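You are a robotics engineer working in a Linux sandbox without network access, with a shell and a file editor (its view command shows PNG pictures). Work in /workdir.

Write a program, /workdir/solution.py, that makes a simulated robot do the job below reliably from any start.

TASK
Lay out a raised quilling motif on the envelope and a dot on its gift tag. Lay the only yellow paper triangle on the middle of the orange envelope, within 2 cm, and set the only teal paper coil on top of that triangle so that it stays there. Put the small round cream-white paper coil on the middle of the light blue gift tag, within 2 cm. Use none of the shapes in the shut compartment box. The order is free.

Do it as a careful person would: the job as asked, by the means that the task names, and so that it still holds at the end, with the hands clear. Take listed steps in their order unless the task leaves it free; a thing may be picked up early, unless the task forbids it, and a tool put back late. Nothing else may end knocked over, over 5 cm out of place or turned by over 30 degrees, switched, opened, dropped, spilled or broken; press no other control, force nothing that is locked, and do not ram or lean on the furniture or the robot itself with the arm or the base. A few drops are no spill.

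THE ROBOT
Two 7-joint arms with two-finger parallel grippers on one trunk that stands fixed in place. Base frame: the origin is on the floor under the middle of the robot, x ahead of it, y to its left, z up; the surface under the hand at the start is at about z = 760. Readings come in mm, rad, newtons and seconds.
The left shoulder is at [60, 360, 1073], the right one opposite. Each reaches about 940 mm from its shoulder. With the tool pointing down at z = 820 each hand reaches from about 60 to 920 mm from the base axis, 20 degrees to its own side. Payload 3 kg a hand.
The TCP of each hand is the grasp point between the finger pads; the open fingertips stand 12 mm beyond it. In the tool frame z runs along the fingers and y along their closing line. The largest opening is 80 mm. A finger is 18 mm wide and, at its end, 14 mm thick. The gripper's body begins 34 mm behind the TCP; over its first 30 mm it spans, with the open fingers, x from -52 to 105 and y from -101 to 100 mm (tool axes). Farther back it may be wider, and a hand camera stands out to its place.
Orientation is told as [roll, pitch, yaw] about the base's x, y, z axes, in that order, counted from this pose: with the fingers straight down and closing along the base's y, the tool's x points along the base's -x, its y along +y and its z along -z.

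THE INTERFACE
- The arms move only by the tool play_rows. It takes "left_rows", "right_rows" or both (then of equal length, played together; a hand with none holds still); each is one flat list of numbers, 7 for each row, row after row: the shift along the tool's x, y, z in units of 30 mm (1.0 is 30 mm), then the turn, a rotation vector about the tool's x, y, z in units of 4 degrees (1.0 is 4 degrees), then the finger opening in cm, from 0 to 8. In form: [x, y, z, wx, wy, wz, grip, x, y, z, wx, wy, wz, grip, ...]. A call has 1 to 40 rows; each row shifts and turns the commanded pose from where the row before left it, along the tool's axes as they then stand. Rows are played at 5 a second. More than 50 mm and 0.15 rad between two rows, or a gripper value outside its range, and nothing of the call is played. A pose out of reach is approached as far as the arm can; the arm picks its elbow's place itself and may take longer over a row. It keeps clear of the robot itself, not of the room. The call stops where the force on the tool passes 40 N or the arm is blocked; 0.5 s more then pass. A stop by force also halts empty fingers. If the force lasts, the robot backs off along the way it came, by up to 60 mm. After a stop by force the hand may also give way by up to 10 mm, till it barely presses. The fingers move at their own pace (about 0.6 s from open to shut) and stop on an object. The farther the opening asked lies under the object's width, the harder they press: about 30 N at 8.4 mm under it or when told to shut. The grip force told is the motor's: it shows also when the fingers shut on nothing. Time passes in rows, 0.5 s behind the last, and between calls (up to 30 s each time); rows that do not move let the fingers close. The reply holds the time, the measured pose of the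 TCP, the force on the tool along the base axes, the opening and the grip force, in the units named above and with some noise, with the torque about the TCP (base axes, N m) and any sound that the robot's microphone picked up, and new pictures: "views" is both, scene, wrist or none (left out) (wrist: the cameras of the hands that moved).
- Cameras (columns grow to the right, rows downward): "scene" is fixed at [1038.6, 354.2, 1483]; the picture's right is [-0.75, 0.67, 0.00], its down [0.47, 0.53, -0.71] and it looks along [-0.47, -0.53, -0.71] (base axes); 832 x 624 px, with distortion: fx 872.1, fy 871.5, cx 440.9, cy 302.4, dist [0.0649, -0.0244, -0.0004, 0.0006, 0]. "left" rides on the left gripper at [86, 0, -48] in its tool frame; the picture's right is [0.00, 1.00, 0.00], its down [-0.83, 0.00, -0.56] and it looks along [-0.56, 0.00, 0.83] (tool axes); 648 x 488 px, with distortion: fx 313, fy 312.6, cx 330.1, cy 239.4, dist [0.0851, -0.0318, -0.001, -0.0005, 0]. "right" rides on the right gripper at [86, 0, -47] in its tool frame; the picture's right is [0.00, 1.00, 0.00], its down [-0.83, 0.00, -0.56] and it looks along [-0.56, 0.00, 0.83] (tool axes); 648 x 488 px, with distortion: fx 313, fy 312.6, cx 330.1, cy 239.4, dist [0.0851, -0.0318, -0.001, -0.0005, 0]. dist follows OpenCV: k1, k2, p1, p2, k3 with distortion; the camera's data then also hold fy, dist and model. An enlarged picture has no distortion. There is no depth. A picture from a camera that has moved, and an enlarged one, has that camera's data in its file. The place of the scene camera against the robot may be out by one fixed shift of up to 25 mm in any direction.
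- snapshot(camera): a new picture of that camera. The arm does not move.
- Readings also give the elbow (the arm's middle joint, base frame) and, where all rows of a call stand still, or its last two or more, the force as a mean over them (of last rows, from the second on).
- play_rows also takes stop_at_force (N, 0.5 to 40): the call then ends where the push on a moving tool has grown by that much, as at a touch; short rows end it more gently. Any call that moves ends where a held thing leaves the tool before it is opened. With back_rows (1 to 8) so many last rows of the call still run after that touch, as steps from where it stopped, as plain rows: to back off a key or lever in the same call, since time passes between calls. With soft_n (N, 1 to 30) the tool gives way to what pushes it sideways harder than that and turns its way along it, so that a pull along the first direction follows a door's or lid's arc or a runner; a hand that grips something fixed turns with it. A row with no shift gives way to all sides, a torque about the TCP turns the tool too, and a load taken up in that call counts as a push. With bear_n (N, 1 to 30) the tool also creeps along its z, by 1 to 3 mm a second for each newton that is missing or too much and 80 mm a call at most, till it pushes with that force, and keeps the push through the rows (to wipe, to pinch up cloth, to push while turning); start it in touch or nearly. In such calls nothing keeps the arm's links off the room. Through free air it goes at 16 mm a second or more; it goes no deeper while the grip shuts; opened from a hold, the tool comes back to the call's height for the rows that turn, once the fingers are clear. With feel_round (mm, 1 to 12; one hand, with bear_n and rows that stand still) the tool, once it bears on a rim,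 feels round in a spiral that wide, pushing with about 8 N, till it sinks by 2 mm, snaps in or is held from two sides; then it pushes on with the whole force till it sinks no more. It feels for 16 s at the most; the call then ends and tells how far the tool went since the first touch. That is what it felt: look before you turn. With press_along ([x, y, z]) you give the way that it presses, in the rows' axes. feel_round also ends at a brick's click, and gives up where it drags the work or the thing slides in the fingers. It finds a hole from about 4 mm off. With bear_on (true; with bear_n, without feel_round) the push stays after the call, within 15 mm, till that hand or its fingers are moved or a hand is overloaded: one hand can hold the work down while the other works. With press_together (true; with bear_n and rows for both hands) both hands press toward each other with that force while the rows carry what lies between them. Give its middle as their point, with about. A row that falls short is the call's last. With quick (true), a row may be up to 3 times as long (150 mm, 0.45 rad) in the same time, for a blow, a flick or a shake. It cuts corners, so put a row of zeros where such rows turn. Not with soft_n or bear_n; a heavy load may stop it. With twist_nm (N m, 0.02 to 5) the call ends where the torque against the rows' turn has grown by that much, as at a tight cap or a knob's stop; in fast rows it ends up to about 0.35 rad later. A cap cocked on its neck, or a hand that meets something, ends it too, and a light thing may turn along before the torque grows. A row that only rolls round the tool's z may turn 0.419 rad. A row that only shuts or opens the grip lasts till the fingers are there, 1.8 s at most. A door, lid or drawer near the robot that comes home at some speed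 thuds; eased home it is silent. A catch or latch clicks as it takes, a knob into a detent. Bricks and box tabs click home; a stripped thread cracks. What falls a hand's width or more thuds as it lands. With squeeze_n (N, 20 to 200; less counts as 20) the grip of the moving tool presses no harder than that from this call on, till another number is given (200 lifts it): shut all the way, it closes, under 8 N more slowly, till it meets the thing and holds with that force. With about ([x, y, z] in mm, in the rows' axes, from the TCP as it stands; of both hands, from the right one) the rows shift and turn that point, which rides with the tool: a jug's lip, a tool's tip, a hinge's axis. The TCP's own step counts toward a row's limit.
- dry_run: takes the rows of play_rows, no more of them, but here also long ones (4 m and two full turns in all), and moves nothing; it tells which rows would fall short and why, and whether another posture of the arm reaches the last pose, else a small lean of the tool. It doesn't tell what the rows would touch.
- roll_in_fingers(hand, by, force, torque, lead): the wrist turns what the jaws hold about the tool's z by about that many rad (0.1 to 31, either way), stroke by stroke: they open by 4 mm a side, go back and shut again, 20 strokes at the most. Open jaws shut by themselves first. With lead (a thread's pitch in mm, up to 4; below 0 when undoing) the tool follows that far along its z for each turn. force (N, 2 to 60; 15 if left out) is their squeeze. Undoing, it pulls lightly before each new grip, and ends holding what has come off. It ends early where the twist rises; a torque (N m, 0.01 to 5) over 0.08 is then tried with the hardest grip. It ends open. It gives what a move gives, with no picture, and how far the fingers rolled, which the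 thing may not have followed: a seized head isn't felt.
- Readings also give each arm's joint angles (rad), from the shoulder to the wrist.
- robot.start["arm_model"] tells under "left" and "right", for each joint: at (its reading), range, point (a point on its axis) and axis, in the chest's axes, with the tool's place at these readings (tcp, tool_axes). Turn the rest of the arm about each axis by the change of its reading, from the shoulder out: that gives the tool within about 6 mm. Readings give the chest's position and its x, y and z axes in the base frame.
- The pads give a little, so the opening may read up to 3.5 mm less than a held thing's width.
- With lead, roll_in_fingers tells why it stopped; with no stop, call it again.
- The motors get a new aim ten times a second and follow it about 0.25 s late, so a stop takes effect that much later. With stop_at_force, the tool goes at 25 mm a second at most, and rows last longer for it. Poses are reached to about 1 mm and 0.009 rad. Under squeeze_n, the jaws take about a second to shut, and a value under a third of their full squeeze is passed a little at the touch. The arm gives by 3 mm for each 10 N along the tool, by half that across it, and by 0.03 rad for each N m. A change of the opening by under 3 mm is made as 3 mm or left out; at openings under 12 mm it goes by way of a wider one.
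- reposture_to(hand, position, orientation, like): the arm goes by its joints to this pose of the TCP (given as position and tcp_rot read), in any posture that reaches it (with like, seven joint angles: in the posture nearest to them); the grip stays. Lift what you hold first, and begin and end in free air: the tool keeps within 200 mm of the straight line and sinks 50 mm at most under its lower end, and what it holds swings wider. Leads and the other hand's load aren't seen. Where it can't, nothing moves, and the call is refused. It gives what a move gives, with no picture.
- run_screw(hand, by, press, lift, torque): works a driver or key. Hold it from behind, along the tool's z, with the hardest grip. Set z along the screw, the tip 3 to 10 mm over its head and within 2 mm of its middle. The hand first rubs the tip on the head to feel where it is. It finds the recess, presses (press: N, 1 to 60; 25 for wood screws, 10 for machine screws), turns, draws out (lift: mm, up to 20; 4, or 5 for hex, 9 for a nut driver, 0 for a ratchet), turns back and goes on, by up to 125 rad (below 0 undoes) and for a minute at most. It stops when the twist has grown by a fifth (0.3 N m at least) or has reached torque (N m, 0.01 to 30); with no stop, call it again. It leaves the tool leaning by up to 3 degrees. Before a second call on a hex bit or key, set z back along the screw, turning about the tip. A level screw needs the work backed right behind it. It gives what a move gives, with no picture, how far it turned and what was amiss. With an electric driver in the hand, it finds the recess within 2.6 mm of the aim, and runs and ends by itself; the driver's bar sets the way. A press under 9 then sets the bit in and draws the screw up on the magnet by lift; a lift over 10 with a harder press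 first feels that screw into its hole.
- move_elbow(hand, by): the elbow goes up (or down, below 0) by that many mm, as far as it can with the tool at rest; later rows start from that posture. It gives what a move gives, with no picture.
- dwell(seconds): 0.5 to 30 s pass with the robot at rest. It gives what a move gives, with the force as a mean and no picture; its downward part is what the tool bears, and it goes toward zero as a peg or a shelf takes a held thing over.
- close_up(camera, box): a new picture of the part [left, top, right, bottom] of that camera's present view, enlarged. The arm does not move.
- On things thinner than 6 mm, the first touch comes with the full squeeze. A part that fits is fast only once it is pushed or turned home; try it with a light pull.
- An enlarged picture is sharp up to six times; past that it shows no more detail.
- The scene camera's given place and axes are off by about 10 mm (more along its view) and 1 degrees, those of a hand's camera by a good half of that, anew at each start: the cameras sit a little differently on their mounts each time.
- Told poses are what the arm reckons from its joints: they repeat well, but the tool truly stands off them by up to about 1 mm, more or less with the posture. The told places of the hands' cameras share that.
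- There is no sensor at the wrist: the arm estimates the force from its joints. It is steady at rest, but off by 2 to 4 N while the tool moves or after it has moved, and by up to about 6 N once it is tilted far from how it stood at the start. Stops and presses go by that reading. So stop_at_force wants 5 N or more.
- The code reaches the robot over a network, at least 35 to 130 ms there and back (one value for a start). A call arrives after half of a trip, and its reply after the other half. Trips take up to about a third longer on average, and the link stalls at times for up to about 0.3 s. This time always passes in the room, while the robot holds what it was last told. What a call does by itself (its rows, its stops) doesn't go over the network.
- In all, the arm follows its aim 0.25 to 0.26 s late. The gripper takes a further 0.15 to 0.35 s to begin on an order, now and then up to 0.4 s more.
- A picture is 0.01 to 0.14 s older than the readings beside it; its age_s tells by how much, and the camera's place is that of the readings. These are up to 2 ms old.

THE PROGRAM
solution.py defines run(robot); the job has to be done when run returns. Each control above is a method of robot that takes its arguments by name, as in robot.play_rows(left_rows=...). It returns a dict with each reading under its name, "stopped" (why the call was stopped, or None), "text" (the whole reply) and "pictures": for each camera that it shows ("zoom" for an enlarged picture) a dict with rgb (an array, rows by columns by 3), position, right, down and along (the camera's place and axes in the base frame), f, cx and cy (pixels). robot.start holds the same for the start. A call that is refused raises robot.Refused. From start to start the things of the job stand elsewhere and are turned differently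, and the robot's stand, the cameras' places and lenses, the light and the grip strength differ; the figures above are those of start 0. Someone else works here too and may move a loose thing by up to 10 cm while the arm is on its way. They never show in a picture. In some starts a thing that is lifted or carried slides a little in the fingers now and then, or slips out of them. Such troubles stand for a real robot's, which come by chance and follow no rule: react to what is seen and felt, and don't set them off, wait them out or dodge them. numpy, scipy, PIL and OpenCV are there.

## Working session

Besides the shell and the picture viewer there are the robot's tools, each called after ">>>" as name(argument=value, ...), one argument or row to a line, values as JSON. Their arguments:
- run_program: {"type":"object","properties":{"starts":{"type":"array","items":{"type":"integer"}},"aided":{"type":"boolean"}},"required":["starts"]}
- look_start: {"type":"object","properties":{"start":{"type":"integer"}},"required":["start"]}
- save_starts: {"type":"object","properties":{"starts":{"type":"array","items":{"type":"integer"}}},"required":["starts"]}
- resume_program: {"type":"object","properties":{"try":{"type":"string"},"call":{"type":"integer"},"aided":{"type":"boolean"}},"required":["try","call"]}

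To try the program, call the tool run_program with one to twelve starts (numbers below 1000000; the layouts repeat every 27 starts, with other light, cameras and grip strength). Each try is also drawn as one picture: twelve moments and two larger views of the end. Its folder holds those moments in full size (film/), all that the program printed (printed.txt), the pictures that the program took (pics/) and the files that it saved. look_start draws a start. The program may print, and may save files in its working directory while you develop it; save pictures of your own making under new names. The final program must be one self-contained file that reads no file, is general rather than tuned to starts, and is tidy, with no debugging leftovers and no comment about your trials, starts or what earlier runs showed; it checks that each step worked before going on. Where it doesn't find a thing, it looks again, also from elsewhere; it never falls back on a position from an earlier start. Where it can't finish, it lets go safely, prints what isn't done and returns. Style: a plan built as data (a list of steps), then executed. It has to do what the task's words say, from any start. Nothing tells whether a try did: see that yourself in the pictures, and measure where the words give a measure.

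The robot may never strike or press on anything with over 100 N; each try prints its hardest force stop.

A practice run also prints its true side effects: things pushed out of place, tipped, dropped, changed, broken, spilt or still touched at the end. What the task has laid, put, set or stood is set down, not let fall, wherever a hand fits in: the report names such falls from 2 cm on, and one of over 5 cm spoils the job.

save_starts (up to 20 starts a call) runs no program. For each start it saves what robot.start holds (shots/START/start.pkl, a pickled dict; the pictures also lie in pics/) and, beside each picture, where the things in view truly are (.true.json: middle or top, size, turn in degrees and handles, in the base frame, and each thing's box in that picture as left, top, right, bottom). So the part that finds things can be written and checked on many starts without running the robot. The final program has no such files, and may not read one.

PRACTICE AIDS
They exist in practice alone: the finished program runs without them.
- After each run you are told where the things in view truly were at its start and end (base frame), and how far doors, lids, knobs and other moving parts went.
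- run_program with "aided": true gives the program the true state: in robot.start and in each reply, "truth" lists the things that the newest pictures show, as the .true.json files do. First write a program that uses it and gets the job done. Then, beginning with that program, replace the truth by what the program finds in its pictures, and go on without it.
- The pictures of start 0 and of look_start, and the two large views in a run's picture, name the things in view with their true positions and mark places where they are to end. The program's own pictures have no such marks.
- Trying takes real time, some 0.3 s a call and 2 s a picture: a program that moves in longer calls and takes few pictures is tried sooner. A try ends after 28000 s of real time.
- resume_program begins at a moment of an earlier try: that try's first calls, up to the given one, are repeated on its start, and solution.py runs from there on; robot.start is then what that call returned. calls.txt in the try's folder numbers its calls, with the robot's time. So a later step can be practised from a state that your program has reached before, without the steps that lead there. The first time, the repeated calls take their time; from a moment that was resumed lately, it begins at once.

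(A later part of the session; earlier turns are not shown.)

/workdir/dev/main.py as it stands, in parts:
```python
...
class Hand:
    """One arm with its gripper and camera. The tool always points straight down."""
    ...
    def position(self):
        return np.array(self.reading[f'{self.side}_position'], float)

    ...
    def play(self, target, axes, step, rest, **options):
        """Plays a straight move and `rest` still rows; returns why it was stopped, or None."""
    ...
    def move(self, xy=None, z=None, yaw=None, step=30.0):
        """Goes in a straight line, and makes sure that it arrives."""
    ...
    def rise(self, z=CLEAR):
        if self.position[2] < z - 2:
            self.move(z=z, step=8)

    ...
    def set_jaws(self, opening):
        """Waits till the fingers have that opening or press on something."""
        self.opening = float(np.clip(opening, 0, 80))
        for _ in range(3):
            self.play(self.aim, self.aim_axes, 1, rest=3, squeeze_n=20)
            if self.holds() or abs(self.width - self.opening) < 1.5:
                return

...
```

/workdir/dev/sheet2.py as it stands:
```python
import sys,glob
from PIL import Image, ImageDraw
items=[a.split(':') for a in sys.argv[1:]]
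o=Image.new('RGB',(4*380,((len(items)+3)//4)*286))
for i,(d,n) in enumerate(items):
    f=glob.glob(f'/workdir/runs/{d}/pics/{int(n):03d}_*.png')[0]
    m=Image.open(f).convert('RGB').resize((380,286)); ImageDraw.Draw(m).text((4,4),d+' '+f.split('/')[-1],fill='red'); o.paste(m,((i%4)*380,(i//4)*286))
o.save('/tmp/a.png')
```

>>> run_program(
  starts=[313],
  aided=true,
)

```text
start 313: the program ran to its end; ended at 286 s after 166 calls; force stops 0; side effects: none; picture: runs/062_start313/film.png
truly, at the start (base frame, mm): quilled triangle middle [498.0, 148.0, 762.0], turned -94.0 degrees; gift envelope middle [700.0, 0.0, 760.0], turned -91.0 degrees; quilled coil middle [569.0, 123.0, 762.0], turned 110.0 degrees; quilled coil middle [429.0, -175.0, 762.0], turned -93.0 degrees; gift tag middle [739.0, -207.0, 760.0], turned 55.0 degrees; craft glue tip cap middle [670.0, -300.0, 767.0], turned -90.0 degrees; quilled triangle middle [671.0, 143.0, 762.0], turned -90.0 degrees; tweezer leg middle [664.0, 394.0, 765.0], turned to -0.0 degrees (shut 0.0, open 6.0); craft tweezers middle [670.0, 394.0, 765.0], turned -78.0 degrees; gift tag middle [740.0, -400.0, 760.0], turned -82.0 degrees; orange envelope end middle [701.0, 74.0, 760.0], turned to 0.1 degrees (shut 0.0, open 70.0); quilled triangle middle [773.0, 367.0, 766.0], turned -90.0 degrees; craft glue bottle middle [628.0, -65.0, 772.0], turned -20.0 degrees; quilled triangle middle [775.0, 394.0, 766.0], turned -90.0 degrees; quilled triangle middle [798.0, 365.0, 766.0], turned -90.0 degrees; orange envelope flap middle [699.0, -84.0, 760.0], turned to -0.0 degrees (shut 0.0, open 178.0)
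truly, at the end (base frame, mm): quilled triangle middle [703.0, -1.0, 764.0], turned -22.0 degrees; gift envelope middle [700.0, 0.0, 760.0], turned -91.0 degrees; quilled coil middle [701.0, 0.0, 769.0], turned 126.0 degrees; quilled coil middle [739.0, -208.0, 763.0], turned -93.0 degrees; gift tag middle [739.0, -207.0, 760.0], turned 55.0 degrees; tweezer leg middle [664.0, 394.0, 765.0], turned to -0.0 degrees (shut 0.0, open 6.0); craft tweezers middle [670.0, 394.0, 765.0], turned -78.0 degrees; green envelope end middle [646.0, -579.0, 760.0], turned to 0.1 degrees (shut 0.0, open 70.0); craft glue tip cap middle [670.0, -300.0, 767.0], turned -90.0 degrees; felt pen middle [676.0, 613.0, 765.0], turned -16.0 degrees; gift tag middle [740.0, -400.0, 760.0], turned -82.0 degrees; gift envelope middle [720.0, -575.0, 760.0], turned 3.0 degrees; pen cap middle [728.0, 598.0, 765.0], turned -16.0 degrees; quilled triangle middle [802.0, 456.0, 766.0], turned -90.0 degrees; compartment box lid middle [818.0, 445.0, 783.0], turned to -0.0 degrees (shut 0.0, open 115.0); quilled triangle middle [803.0, 524.0, 766.0], turned -90.0 degrees
truly, parts that move: tweezer leg turns from 0 (shut) to 6 (open) degrees: -0 at the start, -0 to -0 on the way, -0 at the end; orange envelope end turns from 0 (shut) to 70 (open) degrees: 0.1 at the start, -0.6 to 0.1 on the way, -0.6 at the end; orange envelope flap turns from 0 (shut) to 178 (open) degrees: -0 at the start, -0 to -0 on the way, -0 at the end; green envelope end turns from 0 (shut) to 70 (open) degrees: 0.1 at the start, 0.1 to 0.1 on the way, 0.1 at the end; green envelope end turns from 0 (shut) to 70 (open) degrees: -0.6 at the start, -0.6 to -0.6 on the way, -0.6 at the end; green envelope end turns from 0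 (shut) to 70 (open) degrees: 0.1 at the start, 0.1 to 0.1 on the way, 0.1 at the end; orange envelope end turns from 0 (shut) to 70 (open) degrees: -0.6 at the start, -1.1 to -0.5 on the way, -0.6 at the end; orange envelope end turns from 0 (shut) to 70 (open) degrees: 0.1 at the start, 0 to 0.1 on the way, 0.1 at the end
Setback: the teal coil is no longer where it was.
Done: the motif is on the envelope and the dot is on the tag.
calls 166
```

```bash
cd /workdir; grep -B8 -A3 "teal coil \[56.* 24 760.00\] => None" runs/062_start313/log.txt | cut -c1-150 | head -16; grep -E "stopped" runs/062_start313/log.txt | cut -c1-140; cat > solution.py <<'E'
def run(robot):
    s = robot.start
    print({k: s[k] for k in ('t', 'left_position', 'left_ft_force', 'left_gripper_width', 'left_gripper_force', 'stopped')})
    print([(t['centre'], t.get('tilt')) for t in s.get('truth', [])[:4]])
E
```

```text
    #102 snapshot left
    #103 left [589.  123.1 834.2] yaw 0.00 w 23.9 0.1 F [ 0.7 -0.3 -0.1]  t 185.5
    #104 snapshot left
choose_grip [view teal coil S([569.3 123.2],760.0) []] => [0.00 0]
    #105 left [589.1 123.1 834.3] yaw 0.00 w 20.0 0.0 F [ 0.9 -0.2 -0.2]  t 187.2
    #106 left [569.2 123.5 812.5] yaw 0.00 w 20.0 0.1 F [ 1.  -0.1 -1. ]  t 188.4
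      * teal [569.0, 123.0, 762.0] -> [632.0, 164.0, 762.0] yaw 106.0 tilt 0
    #107 close_up left
measure [view teal coil [569.3 123.2] 24 760.00] => None
pick [ left teal coil S([569.3 123.2],760.0)  [0.00]] RAISED Setback('the teal coil is no longer where it was')
carry_out [ teal coil [0.00]] RAISED Setback('the teal coil is no longer where it was')
fault [ teal coil] => it has not been set down there
    #108 left [604.5 124.  835. ] yaw 0.00 w 20.0 0.0 F [ 0.7 -0.4  0.1]  t 189.9
    #109 close_up left
measure [view teal coil [569.2 123.5] 30 760.00] => None
examine [view teal coil [569.2 123.5] 30] => None
    #41 right [ 739.1 -208.7  773.8] yaw 0.00 w 6.2 35.3 F [-0.5 -0.2  0.6] stopped in row 18 (right hand): F changed by as much as t 77.2
    #85 left [700.6   1.4 773.8] yaw 0.00 w 12.0 19.1 F [-1.  -0.4  0.4] stopped in row 19 (left hand): F changed by as much as  t 151.4
    #130 left [632.4 163.7 772.4] yaw -0.34 w 20.0 0.2 F [ 0.6 -0.7 -0.9] stopped in row 23 (left hand): F changed by as much as  t 225.8
    #140 left [700.8   0.7 779.4] yaw -0.00 w 6.7 27.6 F [ 1.6 -1.5  1.1] stopped in row 16 (left hand): F changed by as much as  t 243.6
```

>>> resume_program(
  try="061_start313",
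  call=112,
  aided=true,
)

```text
start 313: the program ran to its end; ended at 200 s after 0 calls; force stops 1, the hardest at 51 N; side effects: teal coil is still touched; picture: runs/063_start313/film.png
truly, at the start (base frame, mm): quilled triangle middle [498.0, 148.0, 762.0], turned -94.0 degrees; gift envelope middle [700.0, 0.0, 760.0], turned -91.0 degrees; quilled coil middle [569.0, 123.0, 762.0], turned 110.0 degrees; quilled coil middle [429.0, -175.0, 762.0], turned -93.0 degrees; gift tag middle [739.0, -207.0, 760.0], turned 55.0 degrees; craft glue tip cap middle [670.0, -300.0, 767.0], turned -90.0 degrees; quilled triangle middle [671.0, 143.0, 762.0], turned -90.0 degrees; tweezer leg middle [664.0, 394.0, 765.0], turned to -0.0 degrees (shut 0.0, open 6.0); craft tweezers middle [670.0, 394.0, 765.0], turned -78.0 degrees; gift tag middle [740.0, -400.0, 760.0], turned -82.0 degrees; orange envelope end middle [701.0, 74.0, 760.0], turned to 0.1 degrees (shut 0.0, open 70.0); quilled triangle middle [773.0, 367.0, 766.0], turned -90.0 degrees; craft glue bottle middle [628.0, -65.0, 772.0], turned -20.0 degrees; quilled triangle middle [775.0, 394.0, 766.0], turned -90.0 degrees; quilled triangle middle [798.0, 365.0, 766.0], turned -90.0 degrees; orange envelope flap middle [699.0, -84.0, 760.0], turned to -0.0 degrees (shut 0.0, open 178.0)
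truly, at the end (base frame, mm): quilled triangle middle [703.0, -2.0, 764.0], turned -22.0 degrees; gift envelope middle [700.0, 0.0, 760.0], turned -91.0 degrees; quilled coil middle [569.0, 120.0, 763.0], turned 110.0 degrees; quilled coil middle [739.0, -208.0, 763.0], turned -93.0 degrees; gift tag middle [739.0, -207.0, 760.0], turned 55.0 degrees; quilled triangle middle [671.0, 143.0, 762.0], turned -90.0 degrees; orange envelope end middle [701.0, 74.0, 760.0], turned to 0.1 degrees (shut 0.0, open 70.0); craft glue nozzle middle [643.0, -22.0, 772.0], turned -20.0 degrees; craft glue bottle middle [628.0, -65.0, 772.0], turned -20.0 degrees; quilled triangle middle [753.0, 16.0, 762.0], turned -90.0 degrees; quilled triangle middle [773.0, 46.0, 762.0], turned -90.0 degrees; orange envelope end middle [699.0, -74.0, 761.0], turned to -0.6 degrees (shut 0.0, open 70.0); orange envelope flap middle [699.0, -84.0, 760.0], turned to -0.0 degrees (shut 0.0, open 178.0); quilled triangle middle [794.0, 28.0, 762.0], turned -90.0 degrees; quilled triangle middle [803.0, 5.0, 762.0], turned -90.0 degrees; quilled triangle middle [793.0, -24.0, 762.0], turned -90.0 degrees
truly, parts that move: tweezer leg turns from 0 (shut) to 6 (open) degrees: -0 at the start, -0 to -0 on the way, -0 at the end; orange envelope end turns from 0 (shut) to 70 (open) degrees: 0.1 at the start, -0.6 to 0.1 on the way, -0.6 at the end; orange envelope flap turns from 0 (shut) to 178 (open) degrees: -0 at the start, -0 to -0 on the way, -0 at the end; green envelope end turns from 0 (shut) to 70 (open) degrees: 0.1 at the start, 0.1 to 0.1 on the way, 0.1 at the end; green envelope end turns from 0 (shut) to 70 (open) degrees: -0.6 at the start, -0.6 to -0.6 on the way, -0.6 at the end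; green envelope end turns from 0 (shut) to 70 (open) degrees: 0.1 at the start, 0.1 to 0.1 on the way, 0.1 at the end; orange envelope end turns from 0 (shut) to 70 (open) degrees: -0.6 at the start, -1.1 to -0.5 on the way, -0.6 at the end; orange envelope end turns from 0 (shut) to 70 (open) degrees: 0.1 at the start, 0 to 0.1 on the way, 0.1 at the end
{'t': 200.4, 'left_position': [570.5, 122.6, 777.4], 'left_ft_force': [-1.1, 0.3, 4.8], 'left_gripper_width': 4.8, 'left_gripper_force': 0.0, 'stopped': 'stopped in row 2 (left hand): the force on the tool passed its limit at 51 N (the readings are from after the stop); the commanded pose is now the measured one'}
[([703.0, -2.0, 764.0], 0), ([700.0, 0.0, 760.0], 0), ([569.0, 120.0, 762.0], 1), ([739.0, -208.0, 763.0], 0)]
```

>>> resume_program(
  try="061_start313",
  call=111,
  aided=true,
)

```text
start 313: the program ran to its end; ended at 199 s after 0 calls; force stops 0; side effects: none; picture: runs/064_start313/film.png
truly, at the start (base frame, mm): quilled triangle middle [498.0, 148.0, 762.0], turned -94.0 degrees; gift envelope middle [700.0, 0.0, 760.0], turned -91.0 degrees; quilled coil middle [569.0, 123.0, 762.0], turned 110.0 degrees; quilled coil middle [429.0, -175.0, 762.0], turned -93.0 degrees; gift tag middle [739.0, -207.0, 760.0], turned 55.0 degrees; craft glue tip cap middle [670.0, -300.0, 767.0], turned -90.0 degrees; quilled triangle middle [671.0, 143.0, 762.0], turned -90.0 degrees; tweezer leg middle [664.0, 394.0, 765.0], turned to -0.0 degrees (shut 0.0, open 6.0); craft tweezers middle [670.0, 394.0, 765.0], turned -78.0 degrees; gift tag middle [740.0, -400.0, 760.0], turned -82.0 degrees; orange envelope end middle [701.0, 74.0, 760.0], turned to 0.1 degrees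 (shut 0.0, open 70.0); quilled triangle middle [773.0, 367.0, 766.0], turned -90.0 degrees; craft glue bottle middle [628.0, -65.0, 772.0], turned -20.0 degrees; quilled triangle middle [775.0, 394.0, 766.0], turned -90.0 degrees; quilled triangle middle [798.0, 365.0, 766.0], turned -90.0 degrees; orange envelope flap middle [699.0, -84.0, 760.0], turned to -0.0 degrees (shut 0.0, open 178.0)
truly, at the end (base frame, mm): quilled triangle middle [703.0, -2.0, 764.0], turned -22.0 degrees; gift envelope middle [700.0, 0.0, 760.0], turned -91.0 degrees; quilled coil middle [569.0, 123.0, 762.0], turned 110.0 degrees; quilled coil middle [739.0, -208.0, 763.0], turned -93.0 degrees; gift tag middle [739.0, -207.0, 760.0], turned 55.0 degrees; quilled triangle middle [671.0, 143.0, 762.0], turned -90.0 degrees; orange envelope end middle [701.0, 74.0, 760.0], turned to 0.1 degrees (shut 0.0, open 70.0); craft glue nozzle middle [643.0, -22.0, 772.0], turned -20.0 degrees; craft glue bottle middle [628.0, -65.0, 772.0], turned -20.0 degrees; quilled triangle middle [753.0, 16.0, 762.0], turned -90.0 degrees; quilled triangle middle [773.0, 46.0, 762.0], turned -90.0 degrees; orange envelope end middle [699.0, -74.0, 761.0], turned to -0.6 degrees (shut 0.0, open 70.0); orange envelope flap middle [699.0, -84.0, 760.0], turned to -0.0 degrees (shut 0.0, open 178.0); quilled triangle middle [794.0, 28.0, 762.0], turned -90.0 degrees; quilled triangle middle [803.0, 5.0, 762.0], turned -90.0 degrees; quilled triangle middle [793.0, -24.0, 762.0], turned -90.0 degrees
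truly, parts that move: tweezer leg turns from 0 (shut) to 6 (open) degrees: -0 at the start, -0 to -0 on the way, -0 at the end; orange envelope end turns from 0 (shut) to 70 (open) degrees: 0.1 at the start, -0.6 to 0.1 on the way, -0.6 at the end; orange envelope flap turns from 0 (shut) to 178 (open) degrees: -0 at the start, -0 to -0 on the way, -0 at the end; green envelope end turns from 0 (shut) to 70 (open) degrees: 0.1 at the start, 0.1 to 0.1 on the way, 0.1 at the end; green envelope end turns from 0 (shut) to 70 (open) degrees: -0.6 at the start, -0.6 to -0.6 on the way, -0.6 at the end; green envelope end turns from 0 (shut) to 70 (open) degrees: 0.1 at the start, 0.1 to 0.1 on the way, 0.1 at the end; orange envelope end turns from 0 (shut) to 70 (open) degrees: -0.6 at the start, -1.1 to -0.5 on the way, -0.6 at the end; orange envelope end turns from 0 (shut) to 70 (open) degrees: 0.1 at the start, 0 to 0.1 on the way, 0.1 at the end
{'t': 198.9, 'left_position': [569.6, 123.0, 773.5], 'left_ft_force': [0.0, 0.4, 0.3], 'left_gripper_width': 20.0, 'left_gripper_force': 0.0, 'stopped': None}
[([703.0, -2.0, 764.0], 0), ([700.0, 0.0, 760.0], 0), ([569.0, 123.0, 762.0], 0), ([739.0, -208.0, 763.0], 0)]
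```

>>> resume_program(
  try="061_start313",
  call=110,
  aided=true,
)

```text
start 313: the program ran to its end; ended at 198 s after 0 calls; force stops 0; side effects: none; picture: runs/065_start313/film.png
truly, at the start (base frame, mm): quilled triangle middle [498.0, 148.0, 762.0], turned -94.0 degrees; gift envelope middle [700.0, 0.0, 760.0], turned -91.0 degrees; quilled coil middle [569.0, 123.0, 762.0], turned 110.0 degrees; quilled coil middle [429.0, -175.0, 762.0], turned -93.0 degrees; gift tag middle [739.0, -207.0, 760.0], turned 55.0 degrees; craft glue tip cap middle [670.0, -300.0, 767.0], turned -90.0 degrees; quilled triangle middle [671.0, 143.0, 762.0], turned -90.0 degrees; tweezer leg middle [664.0, 394.0, 765.0], turned to -0.0 degrees (shut 0.0, open 6.0); craft tweezers middle [670.0, 394.0, 765.0], turned -78.0 degrees; gift tag middle [740.0, -400.0, 760.0], turned -82.0 degrees; orange envelope end middle [701.0, 74.0, 760.0], turned to 0.1 degrees (shut 0.0, open 70.0); quilled triangle middle [773.0, 367.0, 766.0], turned -90.0 degrees; craft glue bottle middle [628.0, -65.0, 772.0], turned -20.0 degrees; quilled triangle middle [775.0, 394.0, 766.0], turned -90.0 degrees; quilled triangle middle [798.0, 365.0, 766.0], turned -90.0 degrees; orange envelope flap middle [699.0, -84.0, 760.0], turned to -0.0 degrees (shut 0.0, open 178.0)
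truly, at the end (base frame, mm): quilled triangle middle [703.0, -2.0, 764.0], turned -22.0 degrees; gift envelope middle [700.0, 0.0, 760.0], turned -91.0 degrees; quilled coil middle [569.0, 123.0, 762.0], turned 110.0 degrees; quilled coil middle [739.0, -208.0, 763.0], turned -93.0 degrees; gift tag middle [739.0, -207.0, 760.0], turned 55.0 degrees; quilled triangle middle [671.0, 143.0, 762.0], turned -90.0 degrees; orange envelope end middle [701.0, 74.0, 760.0], turned to 0.1 degrees (shut 0.0, open 70.0); craft glue nozzle middle [643.0, -22.0, 772.0], turned -20.0 degrees; craft glue bottle middle [628.0, -65.0, 772.0], turned -20.0 degrees; quilled triangle middle [753.0, 16.0, 762.0], turned -90.0 degrees; quilled triangle middle [773.0, 46.0, 762.0], turned -90.0 degrees; orange envelope end middle [699.0, -74.0, 761.0], turned to -0.6 degrees (shut 0.0, open 70.0); orange envelope flap middle [699.0, -84.0, 760.0], turned to -0.0 degrees (shut 0.0, open 178.0); quilled triangle middle [794.0, 28.0, 762.0], turned -90.0 degrees; quilled triangle middle [803.0, 5.0, 762.0], turned -90.0 degrees; quilled triangle middle [793.0, -24.0, 762.0], turned -90.0 degrees
truly, parts that move: tweezer leg turns from 0 (shut) to 6 (open) degrees: -0 at the start, -0 to -0 on the way, -0 at the end; orange envelope end turns from 0 (shut) to 70 (open) degrees: 0.1 at the start, -0.6 to 0.1 on the way, -0.6 at the end; orange envelope flap turns from 0 (shut) to 178 (open) degrees: -0 at the start, -0 to -0 on the way, -0 at the end; green envelope end turns from 0 (shut) to 70 (open) degrees: 0.1 at the start, 0.1 to 0.1 on the way, 0.1 at the end; green envelope end turns from 0 (shut) to 70 (open) degrees: -0.6 at the start, -0.6 to -0.6 on the way, -0.6 at the end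; green envelope end turns from 0 (shut) to 70 (open) degrees: 0.1 at the start, 0.1 to 0.1 on the way, 0.1 at the end; orange envelope end turns from 0 (shut) to 70 (open) degrees: -0.6 at the start, -1.1 to -0.5 on the way, -0.6 at the end; orange envelope end turns from 0 (shut) to 70 (open) degrees: 0.1 at the start, 0 to 0.1 on the way, 0.1 at the end
{'t': 197.8, 'left_position': [569.6, 123.0, 772.5], 'left_ft_force': [0.3, -0.2, 0.4], 'left_gripper_width': 20.0, 'left_gripper_force': 0.1, 'stopped': "stopped in row 20 (left hand): the force on the tool changed by as much as was asked; the commanded pose now lies on the row's line, as far along as the tool got"}
[([703.0, -2.0, 764.0], 0), ([700.0, 0.0, 760.0], 0), ([569.0, 123.0, 762.0], 0), ([739.0, -208.0, 763.0], 0)]
```

```bash
cd /workdir; cat > solution.py <<'E'
import numpy as np
def run(robot):
    def show(tag, s):
        t = s.get('truth', [{}] * 3)[2]
        print(tag, s['t'], s['left_position'], np.round(s['left_tcp_rot'], 3).tolist(), s['left_ft_force'], s['left_gripper_width'], s['left_gripper_force'], (s['stopped'] or '')[:90][40:], t.get('centre'), t.get('tilt'))
    show('start', robot.start)
    for k in range(5):
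        show('close', robot.play_rows(left_rows=[0, 0, 0, 0, 0, 0, 0.5] * 4, views='none', squeeze_n=20))
        show('open ', robot.play_rows(left_rows=[0, 0, 0, 0, 0, 0, 2.0] * 4, views='none', squeeze_n=20))
E
```

```text
(no output)
```

>>> resume_program(
  try="061_start313",
  call=111,
  aided=true,
)

```text
start 313: the program ran to its end; ended at 220 s after 10 calls; force stops 1, the hardest at 51 N; side effects: none; picture: runs/066_start313/film.png
truly, at the start (base frame, mm): quilled triangle middle [498.0, 148.0, 762.0], turned -94.0 degrees; gift envelope middle [700.0, 0.0, 760.0], turned -91.0 degrees; quilled coil middle [569.0, 123.0, 762.0], turned 110.0 degrees; quilled coil middle [429.0, -175.0, 762.0], turned -93.0 degrees; gift tag middle [739.0, -207.0, 760.0], turned 55.0 degrees; craft glue tip cap middle [670.0, -300.0, 767.0], turned -90.0 degrees; quilled triangle middle [671.0, 143.0, 762.0], turned -90.0 degrees; tweezer leg middle [664.0, 394.0, 765.0], turned to -0.0 degrees (shut 0.0, open 6.0); craft tweezers middle [670.0, 394.0, 765.0], turned -78.0 degrees; gift tag middle [740.0, -400.0, 760.0], turned -82.0 degrees; orange envelope end middle [701.0, 74.0, 760.0], turned to 0.1 degrees (shut 0.0, open 70.0); quilled triangle middle [773.0, 367.0, 766.0], turned -90.0 degrees; craft glue bottle middle [628.0, -65.0, 772.0], turned -20.0 degrees; quilled triangle middle [775.0, 394.0, 766.0], turned -90.0 degrees; quilled triangle middle [798.0, 365.0, 766.0], turned -90.0 degrees; orange envelope flap middle [699.0, -84.0, 760.0], turned to -0.0 degrees (shut 0.0, open 178.0)
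truly, at the end (base frame, mm): quilled triangle middle [703.0, -2.0, 764.0], turned -22.0 degrees; gift envelope middle [700.0, 0.0, 760.0], turned -91.0 degrees; quilled coil middle [572.0, 121.0, 762.0], turned 109.0 degrees; quilled coil middle [739.0, -208.0, 763.0], turned -93.0 degrees; gift tag middle [739.0, -207.0, 760.0], turned 55.0 degrees; quilled triangle middle [671.0, 143.0, 762.0], turned -90.0 degrees; orange envelope end middle [701.0, 74.0, 760.0], turned to 0.1 degrees (shut 0.0, open 70.0); craft glue nozzle middle [643.0, -22.0, 772.0], turned -20.0 degrees; craft glue bottle middle [628.0, -65.0, 772.0], turned -20.0 degrees; quilled triangle middle [753.0, 16.0, 762.0], turned -90.0 degrees; quilled triangle middle [773.0, 46.0, 762.0], turned -90.0 degrees; orange envelope end middle [699.0, -74.0, 761.0], turned to -0.6 degrees (shut 0.0, open 70.0); orange envelope flap middle [699.0, -84.0, 760.0], turned to -0.0 degrees (shut 0.0, open 178.0); quilled triangle middle [794.0, 28.0, 762.0], turned -90.0 degrees; quilled triangle middle [803.0, 5.0, 762.0], turned -90.0 degrees; quilled triangle middle [793.0, -24.0, 762.0], turned -90.0 degrees
truly, parts that move: tweezer leg turns from 0 (shut) to 6 (open) degrees: -0 at the start, -0 to -0 on the way, -0 at the end; orange envelope end turns from 0 (shut) to 70 (open) degrees: 0.1 at the start, 0.1 to 0.1 on the way, 0.1 at the end; orange envelope flap turns from 0 (shut) to 178 (open) degrees: -0 at the start, -0 to -0 on the way, -0 at the end; orange envelope end turns from 0 (shut) to 70 (open) degrees: 0.1 at the start, 0.1 to 0.1 on the way, 0.1 at the end; orange envelope end turns from 0 (shut) to 70 (open) degrees: -0.6 at the start, -0.6 to -0.6 on the way, -0.6 at the end
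start 198.9 [569.6, 123.0, 773.5] [0.0, -0.001, 0.007] [0.0, 0.4, 0.3] 20.0 0.0  [569.0, 123.0, 762.0] 0
close 200.4 [570.3, 122.3, 777.3] [-0.002, -0.003, 0.007] [-1.1, 0.3, 4.8] 4.8 0.0 on the tool passed its limit at 51 N (the readings [569.0, 120.0, 762.0] 1
open  201.8 [570.3, 122.3, 777.4] [-0.002, -0.003, 0.007] [0.8, -0.5, -0.6] 20.0 0.1  [569.0, 118.0, 762.0] 0
close 205.3 [570.2, 122.1, 777.2] [-0.003, -0.004, 0.007] [1.5, -0.9, 0.4] 5.5 0.2  [570.0, 118.0, 762.0] 0
open  206.8 [570.1, 122.1, 777.2] [-0.003, -0.004, 0.007] [1.0, -0.8, 0.5] 20.5 0.0  [570.0, 116.0, 762.0] 0
close 208.8 [570.2, 122.1, 777.4] [-0.003, -0.004, 0.007] [0.8, -0.6, 0.9] 4.8 0.0  [570.0, 122.0, 763.0] 0
open  210.6 [570.2, 122.1, 777.4] [-0.003, -0.004, 0.007] [0.9, -0.9, 0.3] 20.0 0.1  [570.0, 122.0, 762.0] 0
close 214.4 [570.4, 121.9, 777.3] [-0.005, -0.004, 0.007] [0.7, -1.2, 0.1] 7.1 0.0  [570.0, 121.0, 763.0] 0
open  216.2 [570.4, 121.9, 777.3] [-0.005, -0.004, 0.007] [0.5, -1.2, -0.2] 20.2 0.1  [570.0, 121.0, 762.0] 0
close 218.1 [570.4, 121.9, 777.4] [-0.005, -0.004, 0.007] [0.6, -1.4, -0.1] 4.4 0.0  [572.0, 121.0, 763.0] 0
open  219.7 [570.2, 122.0, 777.1] [-0.005, -0.004, 0.007] [0.8, -1.2, -0.1] 20.5 0.0  [572.0, 121.0, 762.0] 0
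```

```bash
cd /workdir; cat > dev/e18.py <<'E'


def run(robot):
    hand = Hand(robot, 'left'); hand.opening = 20.0
    rng = np.random.default_rng(1)
    for h in (773.0, 773.3, 773.6, 773.9, 774.3, 774.8):
        out = []
        for k in range(8):
            c = np.array(hand.reading['truth'][2]['centre'][:2]) + rng.uniform(-0.6, 0.6, 2)
            hand.move(c, h, 0.0, step=2)
            z = hand.position[2]; hand.opening = 5.0
            stopped = hand.play(hand.aim, hand.aim_axes, 1, rest=3, squeeze_n=20)
            r = hand.reading
            out.append(f"{z - 770:.1f}>{hand.position[2] - z:+.1f} F{r['left_ft_force'][2]:.0f} g{r['left_gripper_force']:.0f}" + (' STOP ' + stopped[60:72] if stopped else ''))
            hand.set_jaws(20)
        print(h, ' | '.join(out))
    hand.rise()
E
cat dev/main.py dev/e18.py > solution.py
```

```text
(no output)
```

>>> resume_program(
  try="061_start313",
  call=111,
  aided=true,
)

```text
start 313: the program ran to its end; ended at 491 s after 145 calls; force stops 0; side effects: none; picture: runs/067_start313/film.png
truly, at the start (base frame, mm): quilled triangle middle [498.0, 148.0, 762.0], turned -94.0 degrees; gift envelope middle [700.0, 0.0, 760.0], turned -91.0 degrees; quilled coil middle [569.0, 123.0, 762.0], turned 110.0 degrees; quilled coil middle [429.0, -175.0, 762.0], turned -93.0 degrees; gift tag middle [739.0, -207.0, 760.0], turned 55.0 degrees; craft glue tip cap middle [670.0, -300.0, 767.0], turned -90.0 degrees; quilled triangle middle [671.0, 143.0, 762.0], turned -90.0 degrees; tweezer leg middle [664.0, 394.0, 765.0], turned to -0.0 degrees (shut 0.0, open 6.0); craft tweezers middle [670.0, 394.0, 765.0], turned -78.0 degrees; gift tag middle [740.0, -400.0, 760.0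], turned -82.0 degrees; orange envelope end middle [701.0, 74.0, 760.0], turned to 0.1 degrees (shut 0.0, open 70.0); quilled triangle middle [773.0, 367.0, 766.0], turned -90.0 degrees; craft glue bottle middle [628.0, -65.0, 772.0], turned -20.0 degrees; quilled triangle middle [775.0, 394.0, 766.0], turned -90.0 degrees; quilled triangle middle [798.0, 365.0, 766.0], turned -90.0 degrees; orange envelope flap middle [699.0, -84.0, 760.0], turned to -0.0 degrees (shut 0.0, open 178.0)
truly, at the end (base frame, mm): quilled triangle middle [703.0, -2.0, 764.0], turned -22.0 degrees; gift envelope middle [700.0, 0.0, 760.0], turned -91.0 degrees; quilled coil middle [568.0, 106.0, 762.0], turned 112.0 degrees; quilled coil middle [739.0, -208.0, 763.0], turned -93.0 degrees; gift tag middle [739.0, -207.0, 760.0], turned 55.0 degrees; quilled triangle middle [671.0, 143.0, 762.0], turned -90.0 degrees; orange envelope end middle [701.0, 74.0, 760.0], turned to 0.1 degrees (shut 0.0, open 70.0); craft glue nozzle middle [643.0, -22.0, 772.0], turned -20.0 degrees; craft glue bottle middle [628.0, -65.0, 772.0], turned -20.0 degrees; quilled triangle middle [753.0, 16.0, 762.0], turned -90.0 degrees; quilled triangle middle [773.0, 46.0, 762.0], turned -90.0 degrees; orange envelope end middle [699.0, -74.0, 761.0], turned to -0.6 degrees (shut 0.0, open 70.0); orange envelope flap middle [699.0, -84.0, 760.0], turned to -0.0 degrees (shut 0.0, open 178.0); quilled triangle middle [794.0, 28.0, 762.0], turned -90.0 degrees; quilled triangle middle [803.0, 5.0, 762.0], turned -90.0 degrees; quilled triangle middle [793.0, -24.0, 762.0], turned -90.0 degrees
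truly, parts that move: tweezer leg turns from 0 (shut) to 6 (open) degrees: -0 at the start, -0 to -0 on the way, -0 at the end; orange envelope end turns from 0 (shut) to 70 (open) degrees: 0.1 at the start, 0.1 to 0.1 on the way, 0.1 at the end; orange envelope flap turns from 0 (shut) to 178 (open) degrees: -0 at the start, -0 to -0 on the way, -0 at the end; orange envelope end turns from 0 (shut) to 70 (open) degrees: 0.1 at the start, 0.1 to 0.1 on the way, 0.1 at the end; orange envelope end turns from 0 (shut) to 70 (open) degrees: -0.6 at the start, -0.6 to -0.6 on the way, -0.6 at the end
773.0 3.3>+0.0 F-0 g32 | 3.2>-0.4 F-0 g32 | 2.7>+0.0 F-0 g29 | 2.6>+0.0 F-0 g31 | 3.8>+0.0 F-0 g27 | 2.6>+0.0 F-0 g29 | 2.9>+0.0 F-0 g20 | 2.9>+0.3 F-1 g29
773.3 3.2>+0.0 F-0 g29 | 3.2>+0.0 F-1 g30 | 3.1>+0.0 F-1 g22 | 4.0>+0.0 F-1 g33 | 3.0>+0.0 F-0 g30 | 3.0>+0.0 F-0 g28 | 4.2>+0.0 F-1 g30 | 2.8>+0.0 F-1 g31
773.6 2.8>+1.3 F-1 g30 | 3.2>+0.0 F-1 g30 | 4.2>+0.0 F-1 g28 | 3.0>+0.0 F-1 g29 | 3.0>+1.2 F-2 g33 | 3.3>+0.0 F-1 g29 | 3.3>+0.0 F-1 g29 | 4.1>+0.0 F-1 g30
773.9 4.2>+0.0 F-0 g28 | 3.2>+0.0 F-0 g30 | 4.2>+0.0 F-0 g27 | 4.2>+0.0 F-1 g30 | 3.1>+0.0 F0 g29 | 4.0>+0.0 F1 g30 | 4.0>+0.0 F0 g29 | 4.1>+0.0 F1 g28
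774.3 4.1>-0.1 F1 g29 | 4.0>+0.0 F1 g30 | 4.0>+1.2 F0 g27 | 4.1>-0.1 F-0 g30 | 4.2>+0.0 F0 g32 | 4.2>+0.0 F-0 g20 | 4.2>+0.0 F-1 g27 | 4.2>+0.0 F-1 g28
774.8 5.1>+0.1 F-1 g28 | 4.9>+0.0 F-1 g29 | 5.1>+0.0 F-1 g30 | 5.0>-0.1 F-1 g30 | 4.1>+0.0 F-0 g30 | 4.9>+0.0 F0 g30 | 5.0>+0.0 F-0 g30 | 5.0>+0.0 F-0 g29
```

```bash
cd /workdir; grep -n "enumerate(\[" dev/e13.py; sed -i 's/enumerate(\[TEAL\] \* [0-9]*)/enumerate([TEAL] * 6)/' dev/e13.py; cat dev/main.py dev/shim.py dev/e13.py > solution.py
```

```text
12:    for k, coil in enumerate([TEAL] * 9):
```

>>> run_program(
  starts=[120,324],
  aided=true,
)

```text
start 120: the program ran to its end; ended at 1084 s after 634 calls; force stops 0; side effects: none; picture: runs/068_start120/film.png
truly, at the start (base frame, mm): quilled triangle middle [501.0, 205.0, 762.0], turned 119.0 degrees; gift envelope middle [650.0, 50.0, 760.0], turned -91.0 degrees; quilled coil middle [497.0, 288.0, 762.0], turned -30.0 degrees; quilled coil middle [428.0, -88.0, 762.0], turned 129.0 degrees; gift tag middle [605.0, -180.0, 760.0], turned 94.0 degrees; craft glue tip cap middle [620.0, -250.0, 767.0], turned -90.0 degrees; quilled triangle middle [621.0, 193.0, 762.0], turned -90.0 degrees; gift tag middle [690.0, -350.0, 760.0], turned -82.0 degrees; orange envelope end middle [651.0, 124.0, 760.0], turned to 0.1 degrees (shut 0.0, open 70.0); orange envelope flap middle [649.0, -34.0, 760.0], turned to -0.0 degrees (shut 0.0, open 178.0); tweezer leg middle [614.0, 444.0, 765.0], turned to -0.0 degrees (shut 0.0, open 6.0); craft glue bottle middle [578.0, -15.0, 772.0], turned -20.0 degrees; orange envelope end middle [649.0, -24.0, 761.0], turned to -0.6 degrees (shut 0.0, open 70.0); craft tweezers middle [620.0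, 444.0, 765.0], turned -78.0 degrees; quilled triangle middle [724.0, 417.0, 766.0], turned -90.0 degrees; quilled triangle middle [748.0, 415.0, 766.0], turned -90.0 degrees
truly, at the end (base frame, mm): quilled triangle middle [650.0, 50.0, 764.0], turned 157.0 degrees; gift envelope middle [651.0, 50.0, 760.0], turned -91.0 degrees; quilled coil middle [651.0, 50.0, 769.0], turned -63.0 degrees; gift tag middle [605.0, -180.0, 760.0], turned 94.0 degrees; green envelope end middle [596.0, -529.0, 760.0], turned to 0.1 degrees (shut 0.0, open 70.0); gift envelope middle [670.0, -525.0, 760.0], turned 3.0 degrees; craft glue tip cap middle [620.0, -250.0, 767.0], turned -90.0 degrees; gift tag middle [690.0, -350.0, 760.0], turned -82.0 degrees; green envelope end middle [744.0, -521.0, 761.0], turned to -0.6 degrees (shut 0.0, open 70.0); quilled triangle middle [621.0, 193.0, 762.0], turned -90.0 degrees
truly, parts that move: orange envelope end turns from 0 (shut) to 70 (open) degrees: 0.1 at the start, 0 to 0.1 on the way, 0.1 at the end; orange envelope flap turns from 0 (shut) to 178 (open) degrees: -0 at the start, -0 to -0 on the way, -0 at the end; tweezer leg turns from 0 (shut) to 6 (open) degrees: -0 at the start, -0 to -0 on the way, -0 at the end; orange envelope end turns from 0 (shut) to 70 (open) degrees: -0.6 at the start, -1.1 to -0.5 on the way, -0.6 at the end; orange envelope end turns from 0 (shut) to 70 (open) degrees: 0.1 at the start, -0.6 to 0.1 on the way, 0.1 at the end; green envelope end turns from 0 (shut) to 70 (open) degrees: 0.1 at the start, 0.1 to 0.1 on the way, 0.1 at the end; green envelope end turns from 0 (shut) to 70 (open) degrees: 0.1 at the start, 0.1 to 0.1 on the way, 0.1 at the end; green envelope end turns from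 0 (shut) to 70 (open) degrees: -0.6 at the start, -0.6 to -0.6 on the way, -0.6 at the end
Setback: the cream coil is nowhere to be seen.
0 teal d 1.8 tilt 90 z 765 dist 11 => tilt 0 z 769 off 2 tri 0 calls 117  ['teal coil slipped out of fingers.', 'teal coil slipped out of fingers.']
1 teal d -2.0 tilt 0 z 769 dist 8 => tilt 0 z 769 off 1 tri 0 calls 39  []
2 teal d 2.8 tilt 0 z 769 dist 9 => tilt 0 z 769 off 1 tri 0 calls 39  []
3 teal d -4.6 tilt 0 z 769 dist 6 => tilt 0 z 769 off 2 tri 0 calls 39  []
4 teal d 0.9 tilt 90 z 765 dist 15 => tilt 0 z 769 off 1 tri 1 calls 75  []
5 teal d -3.8 tilt 0 z 769 dist 4 => tilt 0 z 769 off 1 tri 1 calls 43  []

start 324: the program ran to its end; ended at 1004 s after 604 calls; force stops 0; side effects: none; picture: runs/068_start324/film.png
truly, at the start (base frame, mm): quilled triangle middle [614.0, 137.0, 762.0], turned -5.0 degrees; gift envelope middle [750.0, 0.0, 760.0], turned -91.0 degrees; quilled coil middle [641.0, 157.0, 762.0], turned -110.0 degrees; quilled coil middle [570.0, -100.0, 762.0], turned -90.0 degrees; gift tag middle [803.0, -181.0, 760.0], turned 131.0 degrees; craft glue tip cap middle [720.0, -300.0, 767.0], turned -90.0 degrees; gift tag middle [790.0, -400.0, 760.0], turned -82.0 degrees; craft glue bottle middle [678.0, -65.0, 772.0], turned -20.0 degrees; quilled triangle middle [721.0, 143.0, 762.0], turned -90.0 degrees; tweezer leg middle [714.0, 394.0, 765.0], turned to -0.0 degrees (shut 0.0, open 6.0); orange envelope flap middle [749.0, -84.0, 760.0], turned to -0.0 degrees (shut 0.0, open 178.0); craft tweezers middle [720.0, 394.0, 765.0], turned -78.0 degrees; orange envelope end middle [749.0, -74.0, 761.0], turned to -0.6 degrees (shut 0.0, open 70.0); craft glue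 nozzle middle [693.0, -22.0, 772.0], turned -20.0 degrees; green envelope end middle [696.0, -579.0, 760.0], turned to 0.1 degrees (shut 0.0, open 70.0); orange envelope end middle [751.0, 74.0, 760.0], turned to 0.1 degrees (shut 0.0, open 70.0)
truly, at the end (base frame, mm): quilled triangle middle [750.0, 1.0, 764.0], turned -22.0 degrees; gift envelope middle [751.0, 1.0, 760.0], turned -91.0 degrees; quilled coil middle [748.0, 2.0, 769.0], turned -167.0 degrees; quilled coil middle [802.0, -182.0, 763.0], turned -85.0 degrees; gift tag middle [803.0, -181.0, 760.0], turned 131.0 degrees; green envelope end middle [696.0, -579.0, 760.0], turned to 0.1 degrees (shut 0.0, open 70.0); craft glue tip cap middle [720.0, -300.0, 767.0], turned -90.0 degrees; gift envelope middle [770.0, -575.0, 760.0], turned 3.0 degrees; gift tag middle [790.0, -400.0, 760.0], turned -82.0 degrees
truly, parts that move: tweezer leg turns from 0 (shut) to 6 (open) degrees: -0 at the start, -0 to -0 on the way, -0 at the end; orange envelope flap turns from 0 (shut) to 178 (open) degrees: -0 at the start, -0 to -0 on the way, -0 at the end; orange envelope end turns from 0 (shut) to 70 (open) degrees: -0.6 at the start, -0.6 to -0.6 on the way, -0.6 at the end; green envelope end turns from 0 (shut) to 70 (open) degrees: 0.1 at the start, 0.1 to 0.1 on the way, 0.1 at the end; orange envelope end turns from 0 (shut) to 70 (open) degrees: 0.1 at the start, 0 to 0.2 on the way, 0.1 at the end; orange envelope end turns from 0 (shut) to 70 (open) degrees: 0.1 at the start, -0.6 to 0.1 on the way, -0.6 at the end; orange envelope end turns from 0 (shut) to 70 (open) degrees: -1.1 at the start, -1.1 to -0 on the way, -0.7 at the end; orange envelope end turns from 0 (shut) to 70 (open) degrees: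 0 at the start, 0 to 0.1 on the way, 0.1 at the end
0 teal d 0.9 tilt 90 z 765 dist 10 => tilt 0 z 769 off 2 tri 1 calls 80  []
1 teal d -2.7 tilt 0 z 769 dist 8 => tilt 0 z 769 off 2 tri 0 calls 40  []
2 teal d 0.7 tilt 90 z 765 dist 14 => tilt 0 z 769 off 3 tri 1 calls 77  []
3 teal d -4.9 tilt 0 z 769 dist 6 => tilt 0 z 769 off 3 tri 0 calls 39  []
4 teal d 1.3 tilt 90 z 765 dist 15 => tilt 0 z 769 off 3 tri 1 calls 103  ['teal coil slipped out of fingers.']
5 teal d -3.0 tilt 0 z 769 dist 8 => tilt 0 z 769 off 2 tri 0 calls 39  []
```

```bash
cd /workdir; f=runs/068_start120/log.txt; n=$(grep -n "nowhere" $f | head -1 | cut -d: -f1); head -n $n $f | grep -E "cream|fit_mount" | cut -c1-190 | head -60
```

```text
   truth cream [428.0, -88.0, 762.0] 129.0
rough_places [view cream coil] => [[0.92 [429.  -94.1]] [3.80 [601.6  35.9]]]
rough_places [view cream coil] => [[4.84 [811.9 398.5]]]
rough_places [view cream coil] => [[0.86 [427.8 -78.6]]]
rough_places [view cream coil] => [[2.70 [ 756.2 -569. ]] [2.84 [738.1 103.9]] [3.05 [743.   24.1]] [3.53 [ 750.3 -476.5]]]
fault [ cream coil] => it has not been set down there
measure [view cream coil [427.8 -78.6] 42 760.00] => S([429.8 -83.9],760.0)
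examine [view cream coil [427.8 -78.6] 42] => S([429.8 -83.9],760.0)
measure [view cream coil [429.8 -83.9] 34 760.00] => S([429.6 -83.6],760.0)
      * cream [428.0, -88.0, 762.0] -> [380.0, -168.0, 762.0] yaw 127.0 tilt 0
measure [view cream coil [429.8 -83.9] 34 760.00] => None
rough_places [view cream coil] => [[1.24 [ 379.5 -170.1]] [3.23 [599.7  52.3]]]
measure [view cream coil [ 379.5 -170.1] 42 760.00] => S([ 382.2 -163.7],760.0)
examine [view cream coil [ 379.5 -170.1] 42] => S([ 382.2 -163.7],760.0)
measure [view cream coil [ 382.2 -163.7] 34 760.00] => S([ 381.9 -164.2],760.0)
measure [view cream coil [ 382.2 -163.7] 34 760.00] => S([ 378.6 -160.9],760.0)
measure [view cream coil [ 382.2 -163.7] 34 760.00] => S([ 386.6 -163.2],760.0)
measure [view cream coil [ 382.2 -163.7] 34 760.00] => None
measure [view cream coil [599.7  52.3] 42 760.00] => None
examine [view cream coil [599.7  52.3] 42] => None
rough_places [view cream coil] => [[0.97 [ 380.2 -162.3]] [2.72 [598.1  58.9]]]
measure [view cream coil [ 380.2 -162.3] 42 760.00] => S([ 382.  -164.1],760.0)
examine [view cream coil [ 380.2 -162.3] 42] => S([ 382.  -164.1],760.0)
measure [view cream coil [ 382.  -164.1] 34 760.00] => S([ 381.6 -164.1],760.0)
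measure [view cream coil [ 382.  -164.1] 34 760.00] => None
measure [view cream coil [598.1  58.9] 42 760.00] => None
examine [view cream coil [598.1  58.9] 42] => None
rough_places [view cream coil] => [[2.59 [ 756.9 -568.7]] [2.80 [738.1 103.4]] [2.88 [743.4  24.3]] [3.87 [ 750.6 -476.2]] [4.78 [691.2  59.6]]]
measure [view cream coil [ 756.9 -568.7] 42 760.00] => None
examine [view cream coil [ 756.9 -568.7] 42] => None
measure [view cream coil [738.1 103.4] 42 760.00] => None
examine [view cream coil [738.1 103.4] 42] => None
rough_places [view cream coil] => [[2.56 [742.2  98.4]] [2.92 [747.8  21.1]]]
measure [view cream coil [742.2  98.4] 42 760.00] => None
examine [view cream coil [742.2  98.4] 42] => None
measure [view cream coil [747.8  21.1] 42 760.00] => None
examine [view cream coil [747.8  21.1] 42] => None
rough_places [view cream coil] => [[3.98 [601.9  35.1]]]
measure [view cream coil [601.9  35.1] 42 761.00] => None
examine [view cream coil [601.9  35.1] 42] => None
rough_places [view cream coil] => [[5.23 [694.7  47.1]]]
measure [view cream coil [694.7  47.1] 42 761.00] => None
examine [view cream coil [694.7  47.1] 42] => None
rough_places [view cream coil] => [[2.89 [744.5  84.4]]]
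measure [view cream coil [744.5  84.4] 42 760.00] => None
examine [view cream coil [744.5  84.4] 42] => None
rough_places [view cream coil] => [[4.62 [ 714.6 -381.3]] [4.83 [ 434.5 -654.4]]]
measure [view cream coil [ 714.6 -381.3] 42 760.00] => None
examine [view cream coil [ 714.6 -381.3] 42] => None
measure [view cream coil [ 434.5 -654.4] 42 760.00] => None
examine [view cream coil [ 434.5 -654.4] 42] => None
rough_places [view cream coil] => [[3.10 [735.5  96.8]] [4.50 [688.6  52.8]]]
measure [view cream coil [735.5  96.8] 42 760.00] => None
examine [view cream coil [735.5  96.8] 42] => None
measure [view cream coil [688.6  52.8] 42 761.00] => None
examine [view cream coil [688.6  52.8] 42] => None
rough_places [view cream coil] => [[4.12 [ 892.2 -386.6]] [4.51 [ 891.3 -338.4]] [5.43 [ 973.1 -198.9]] [5.63 [ 894.5 -364. ]]]
measure [view cream coil [ 892.2 -386.6] 42 761.00] => None
examine [view cream coil [ 892.2 -386.6] 42] => None
measure [view cream coil [ 891.3 -338.4] 42 761.00] => None
```

```bash
cd /workdir; cat dev/runpics.py; f=runs/068_start120/log.txt; grep -n -A3 -B3 "34 760.00\] => None" $f | grep -E "#|None" | cut -c1-110 | head -14; ls runs/068_start120/pics/*.png | sed -n 5,24p | xargs -n1 basename | tr '\n' ' '
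```

```text
import json,glob,cv2,numpy as np,pickle,importlib,sys
import main as M
np.set_printoptions(precision=2,suppress=True,linewidth=200)
CAM={'left':np.array([86,0,-48.]),'right':np.array([86,0,-47.])}
_s=pickle.load(open('/workdir/shots/0/start.pkl','rb'))
def _rel(side):
    p=_s['pictures'][side]; A=M.tool_axes(*_s[side+'_tcp_rot'])
    return A.T@(p['position']-np.array(_s[side+'_position'])),A.T@np.column_stack([p['right'],p['down'],p['along']])
REL=_rel('left')
def loadpic(f,cast=None,mount=np.zeros(6)):
    j=json.load(open(f[:-4]+'.json')); pic={k:(np.array(v) if isinstance(v,list) else v) for k,v in j.items()}
    pic['rgb']=cv2.imread(f)[:,:,::-1].copy()
    A=np.column_stack([pic['right'],pic['down'],pic['along']])@REL[1].T
    return M.View(pic,pic['position']-A@REL[0],A,mount,M.colour_cast([pic]) if cast is None else cast)

def runviews(run):
    fs=sorted(glob.glob(f'/workdir/runs/{run}/pics/*.png')); fs=[f for f in fs if '/000_' not in f]
    cast={s:M.colour_cast([loadpic(f).picture for f in [f for f in fs if f.endswith(s+'.png')][:2]]) for s in('left','right')}
    return fs,cast
def truth0(run):
    import re
    return {m[0]:np.array(eval(m[1])) for m in re.findall(r'truth (\w+) (\[.*\])',open(f'/workdir/runs/{run}/log.txt').read())}
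45-    #15 right [429.7 -84.  811.6] yaw 0.90 w 80.0 0.1 F [-0.6 -0.5  0.4]  t 30.8
47-    #16 close_up right
48:measure [view cream coil [429.8 -83.9] 34 760.00] => None
49-    #17 right [448.  -78.2 929.7] yaw 0.00 w 80.0 0.0 F [-2.5  2.2 -1. ]  t 33.9
50-    #18 snapshot right
66-    #27 right [ 381.9 -163.6  811.9] yaw -0.90 w 80.0 0.0 F [-0.5 -0.2 -0.3]  t 47.0
67-    #28 close_up right
68:measure [view cream coil [ 382.2 -163.7] 34 760.00] => None
69-    #29 right [634.6  52.1 834. ] yaw 0.00 w 80.0 0.0 F [-2.3  0.5  1.5]  t 50.6
70-    #30 close_up right
71-measure [view cream coil [599.7  52.3] 42 760.00] => None
84-    #37 right [ 382.1 -164.6  811.8] yaw 0.90 w 80.0 0.1 F [-0.7  1.4 -0.1]  t 62.5
85-    #38 close_up right
86:measure [view cream coil [ 382.  -164.1] 34 760.00] => None
006_left.png 010_right.png 013_right.png 016_zoom.png 018_zoom.png 020_zoom.png 023_right.png 025_zoom.png 027_zoom.png 030_zoom.png 032_zoom.png 035_zoom.png 037_zoom.png 040_right.png 042_zoom.png 044_zoom.png 047_zoom.png 049_zoom.png 052_right.png 054_zoom.png 
```

```bash
cd /workdir; python3 dev/sheet2.py $(ls runs/068_start120/pics/*.png | sed -n '9,20p' | xargs -n1 basename | cut -c1-3 | sed 's/^/068_start120:/')
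```

```text
(no output)
```

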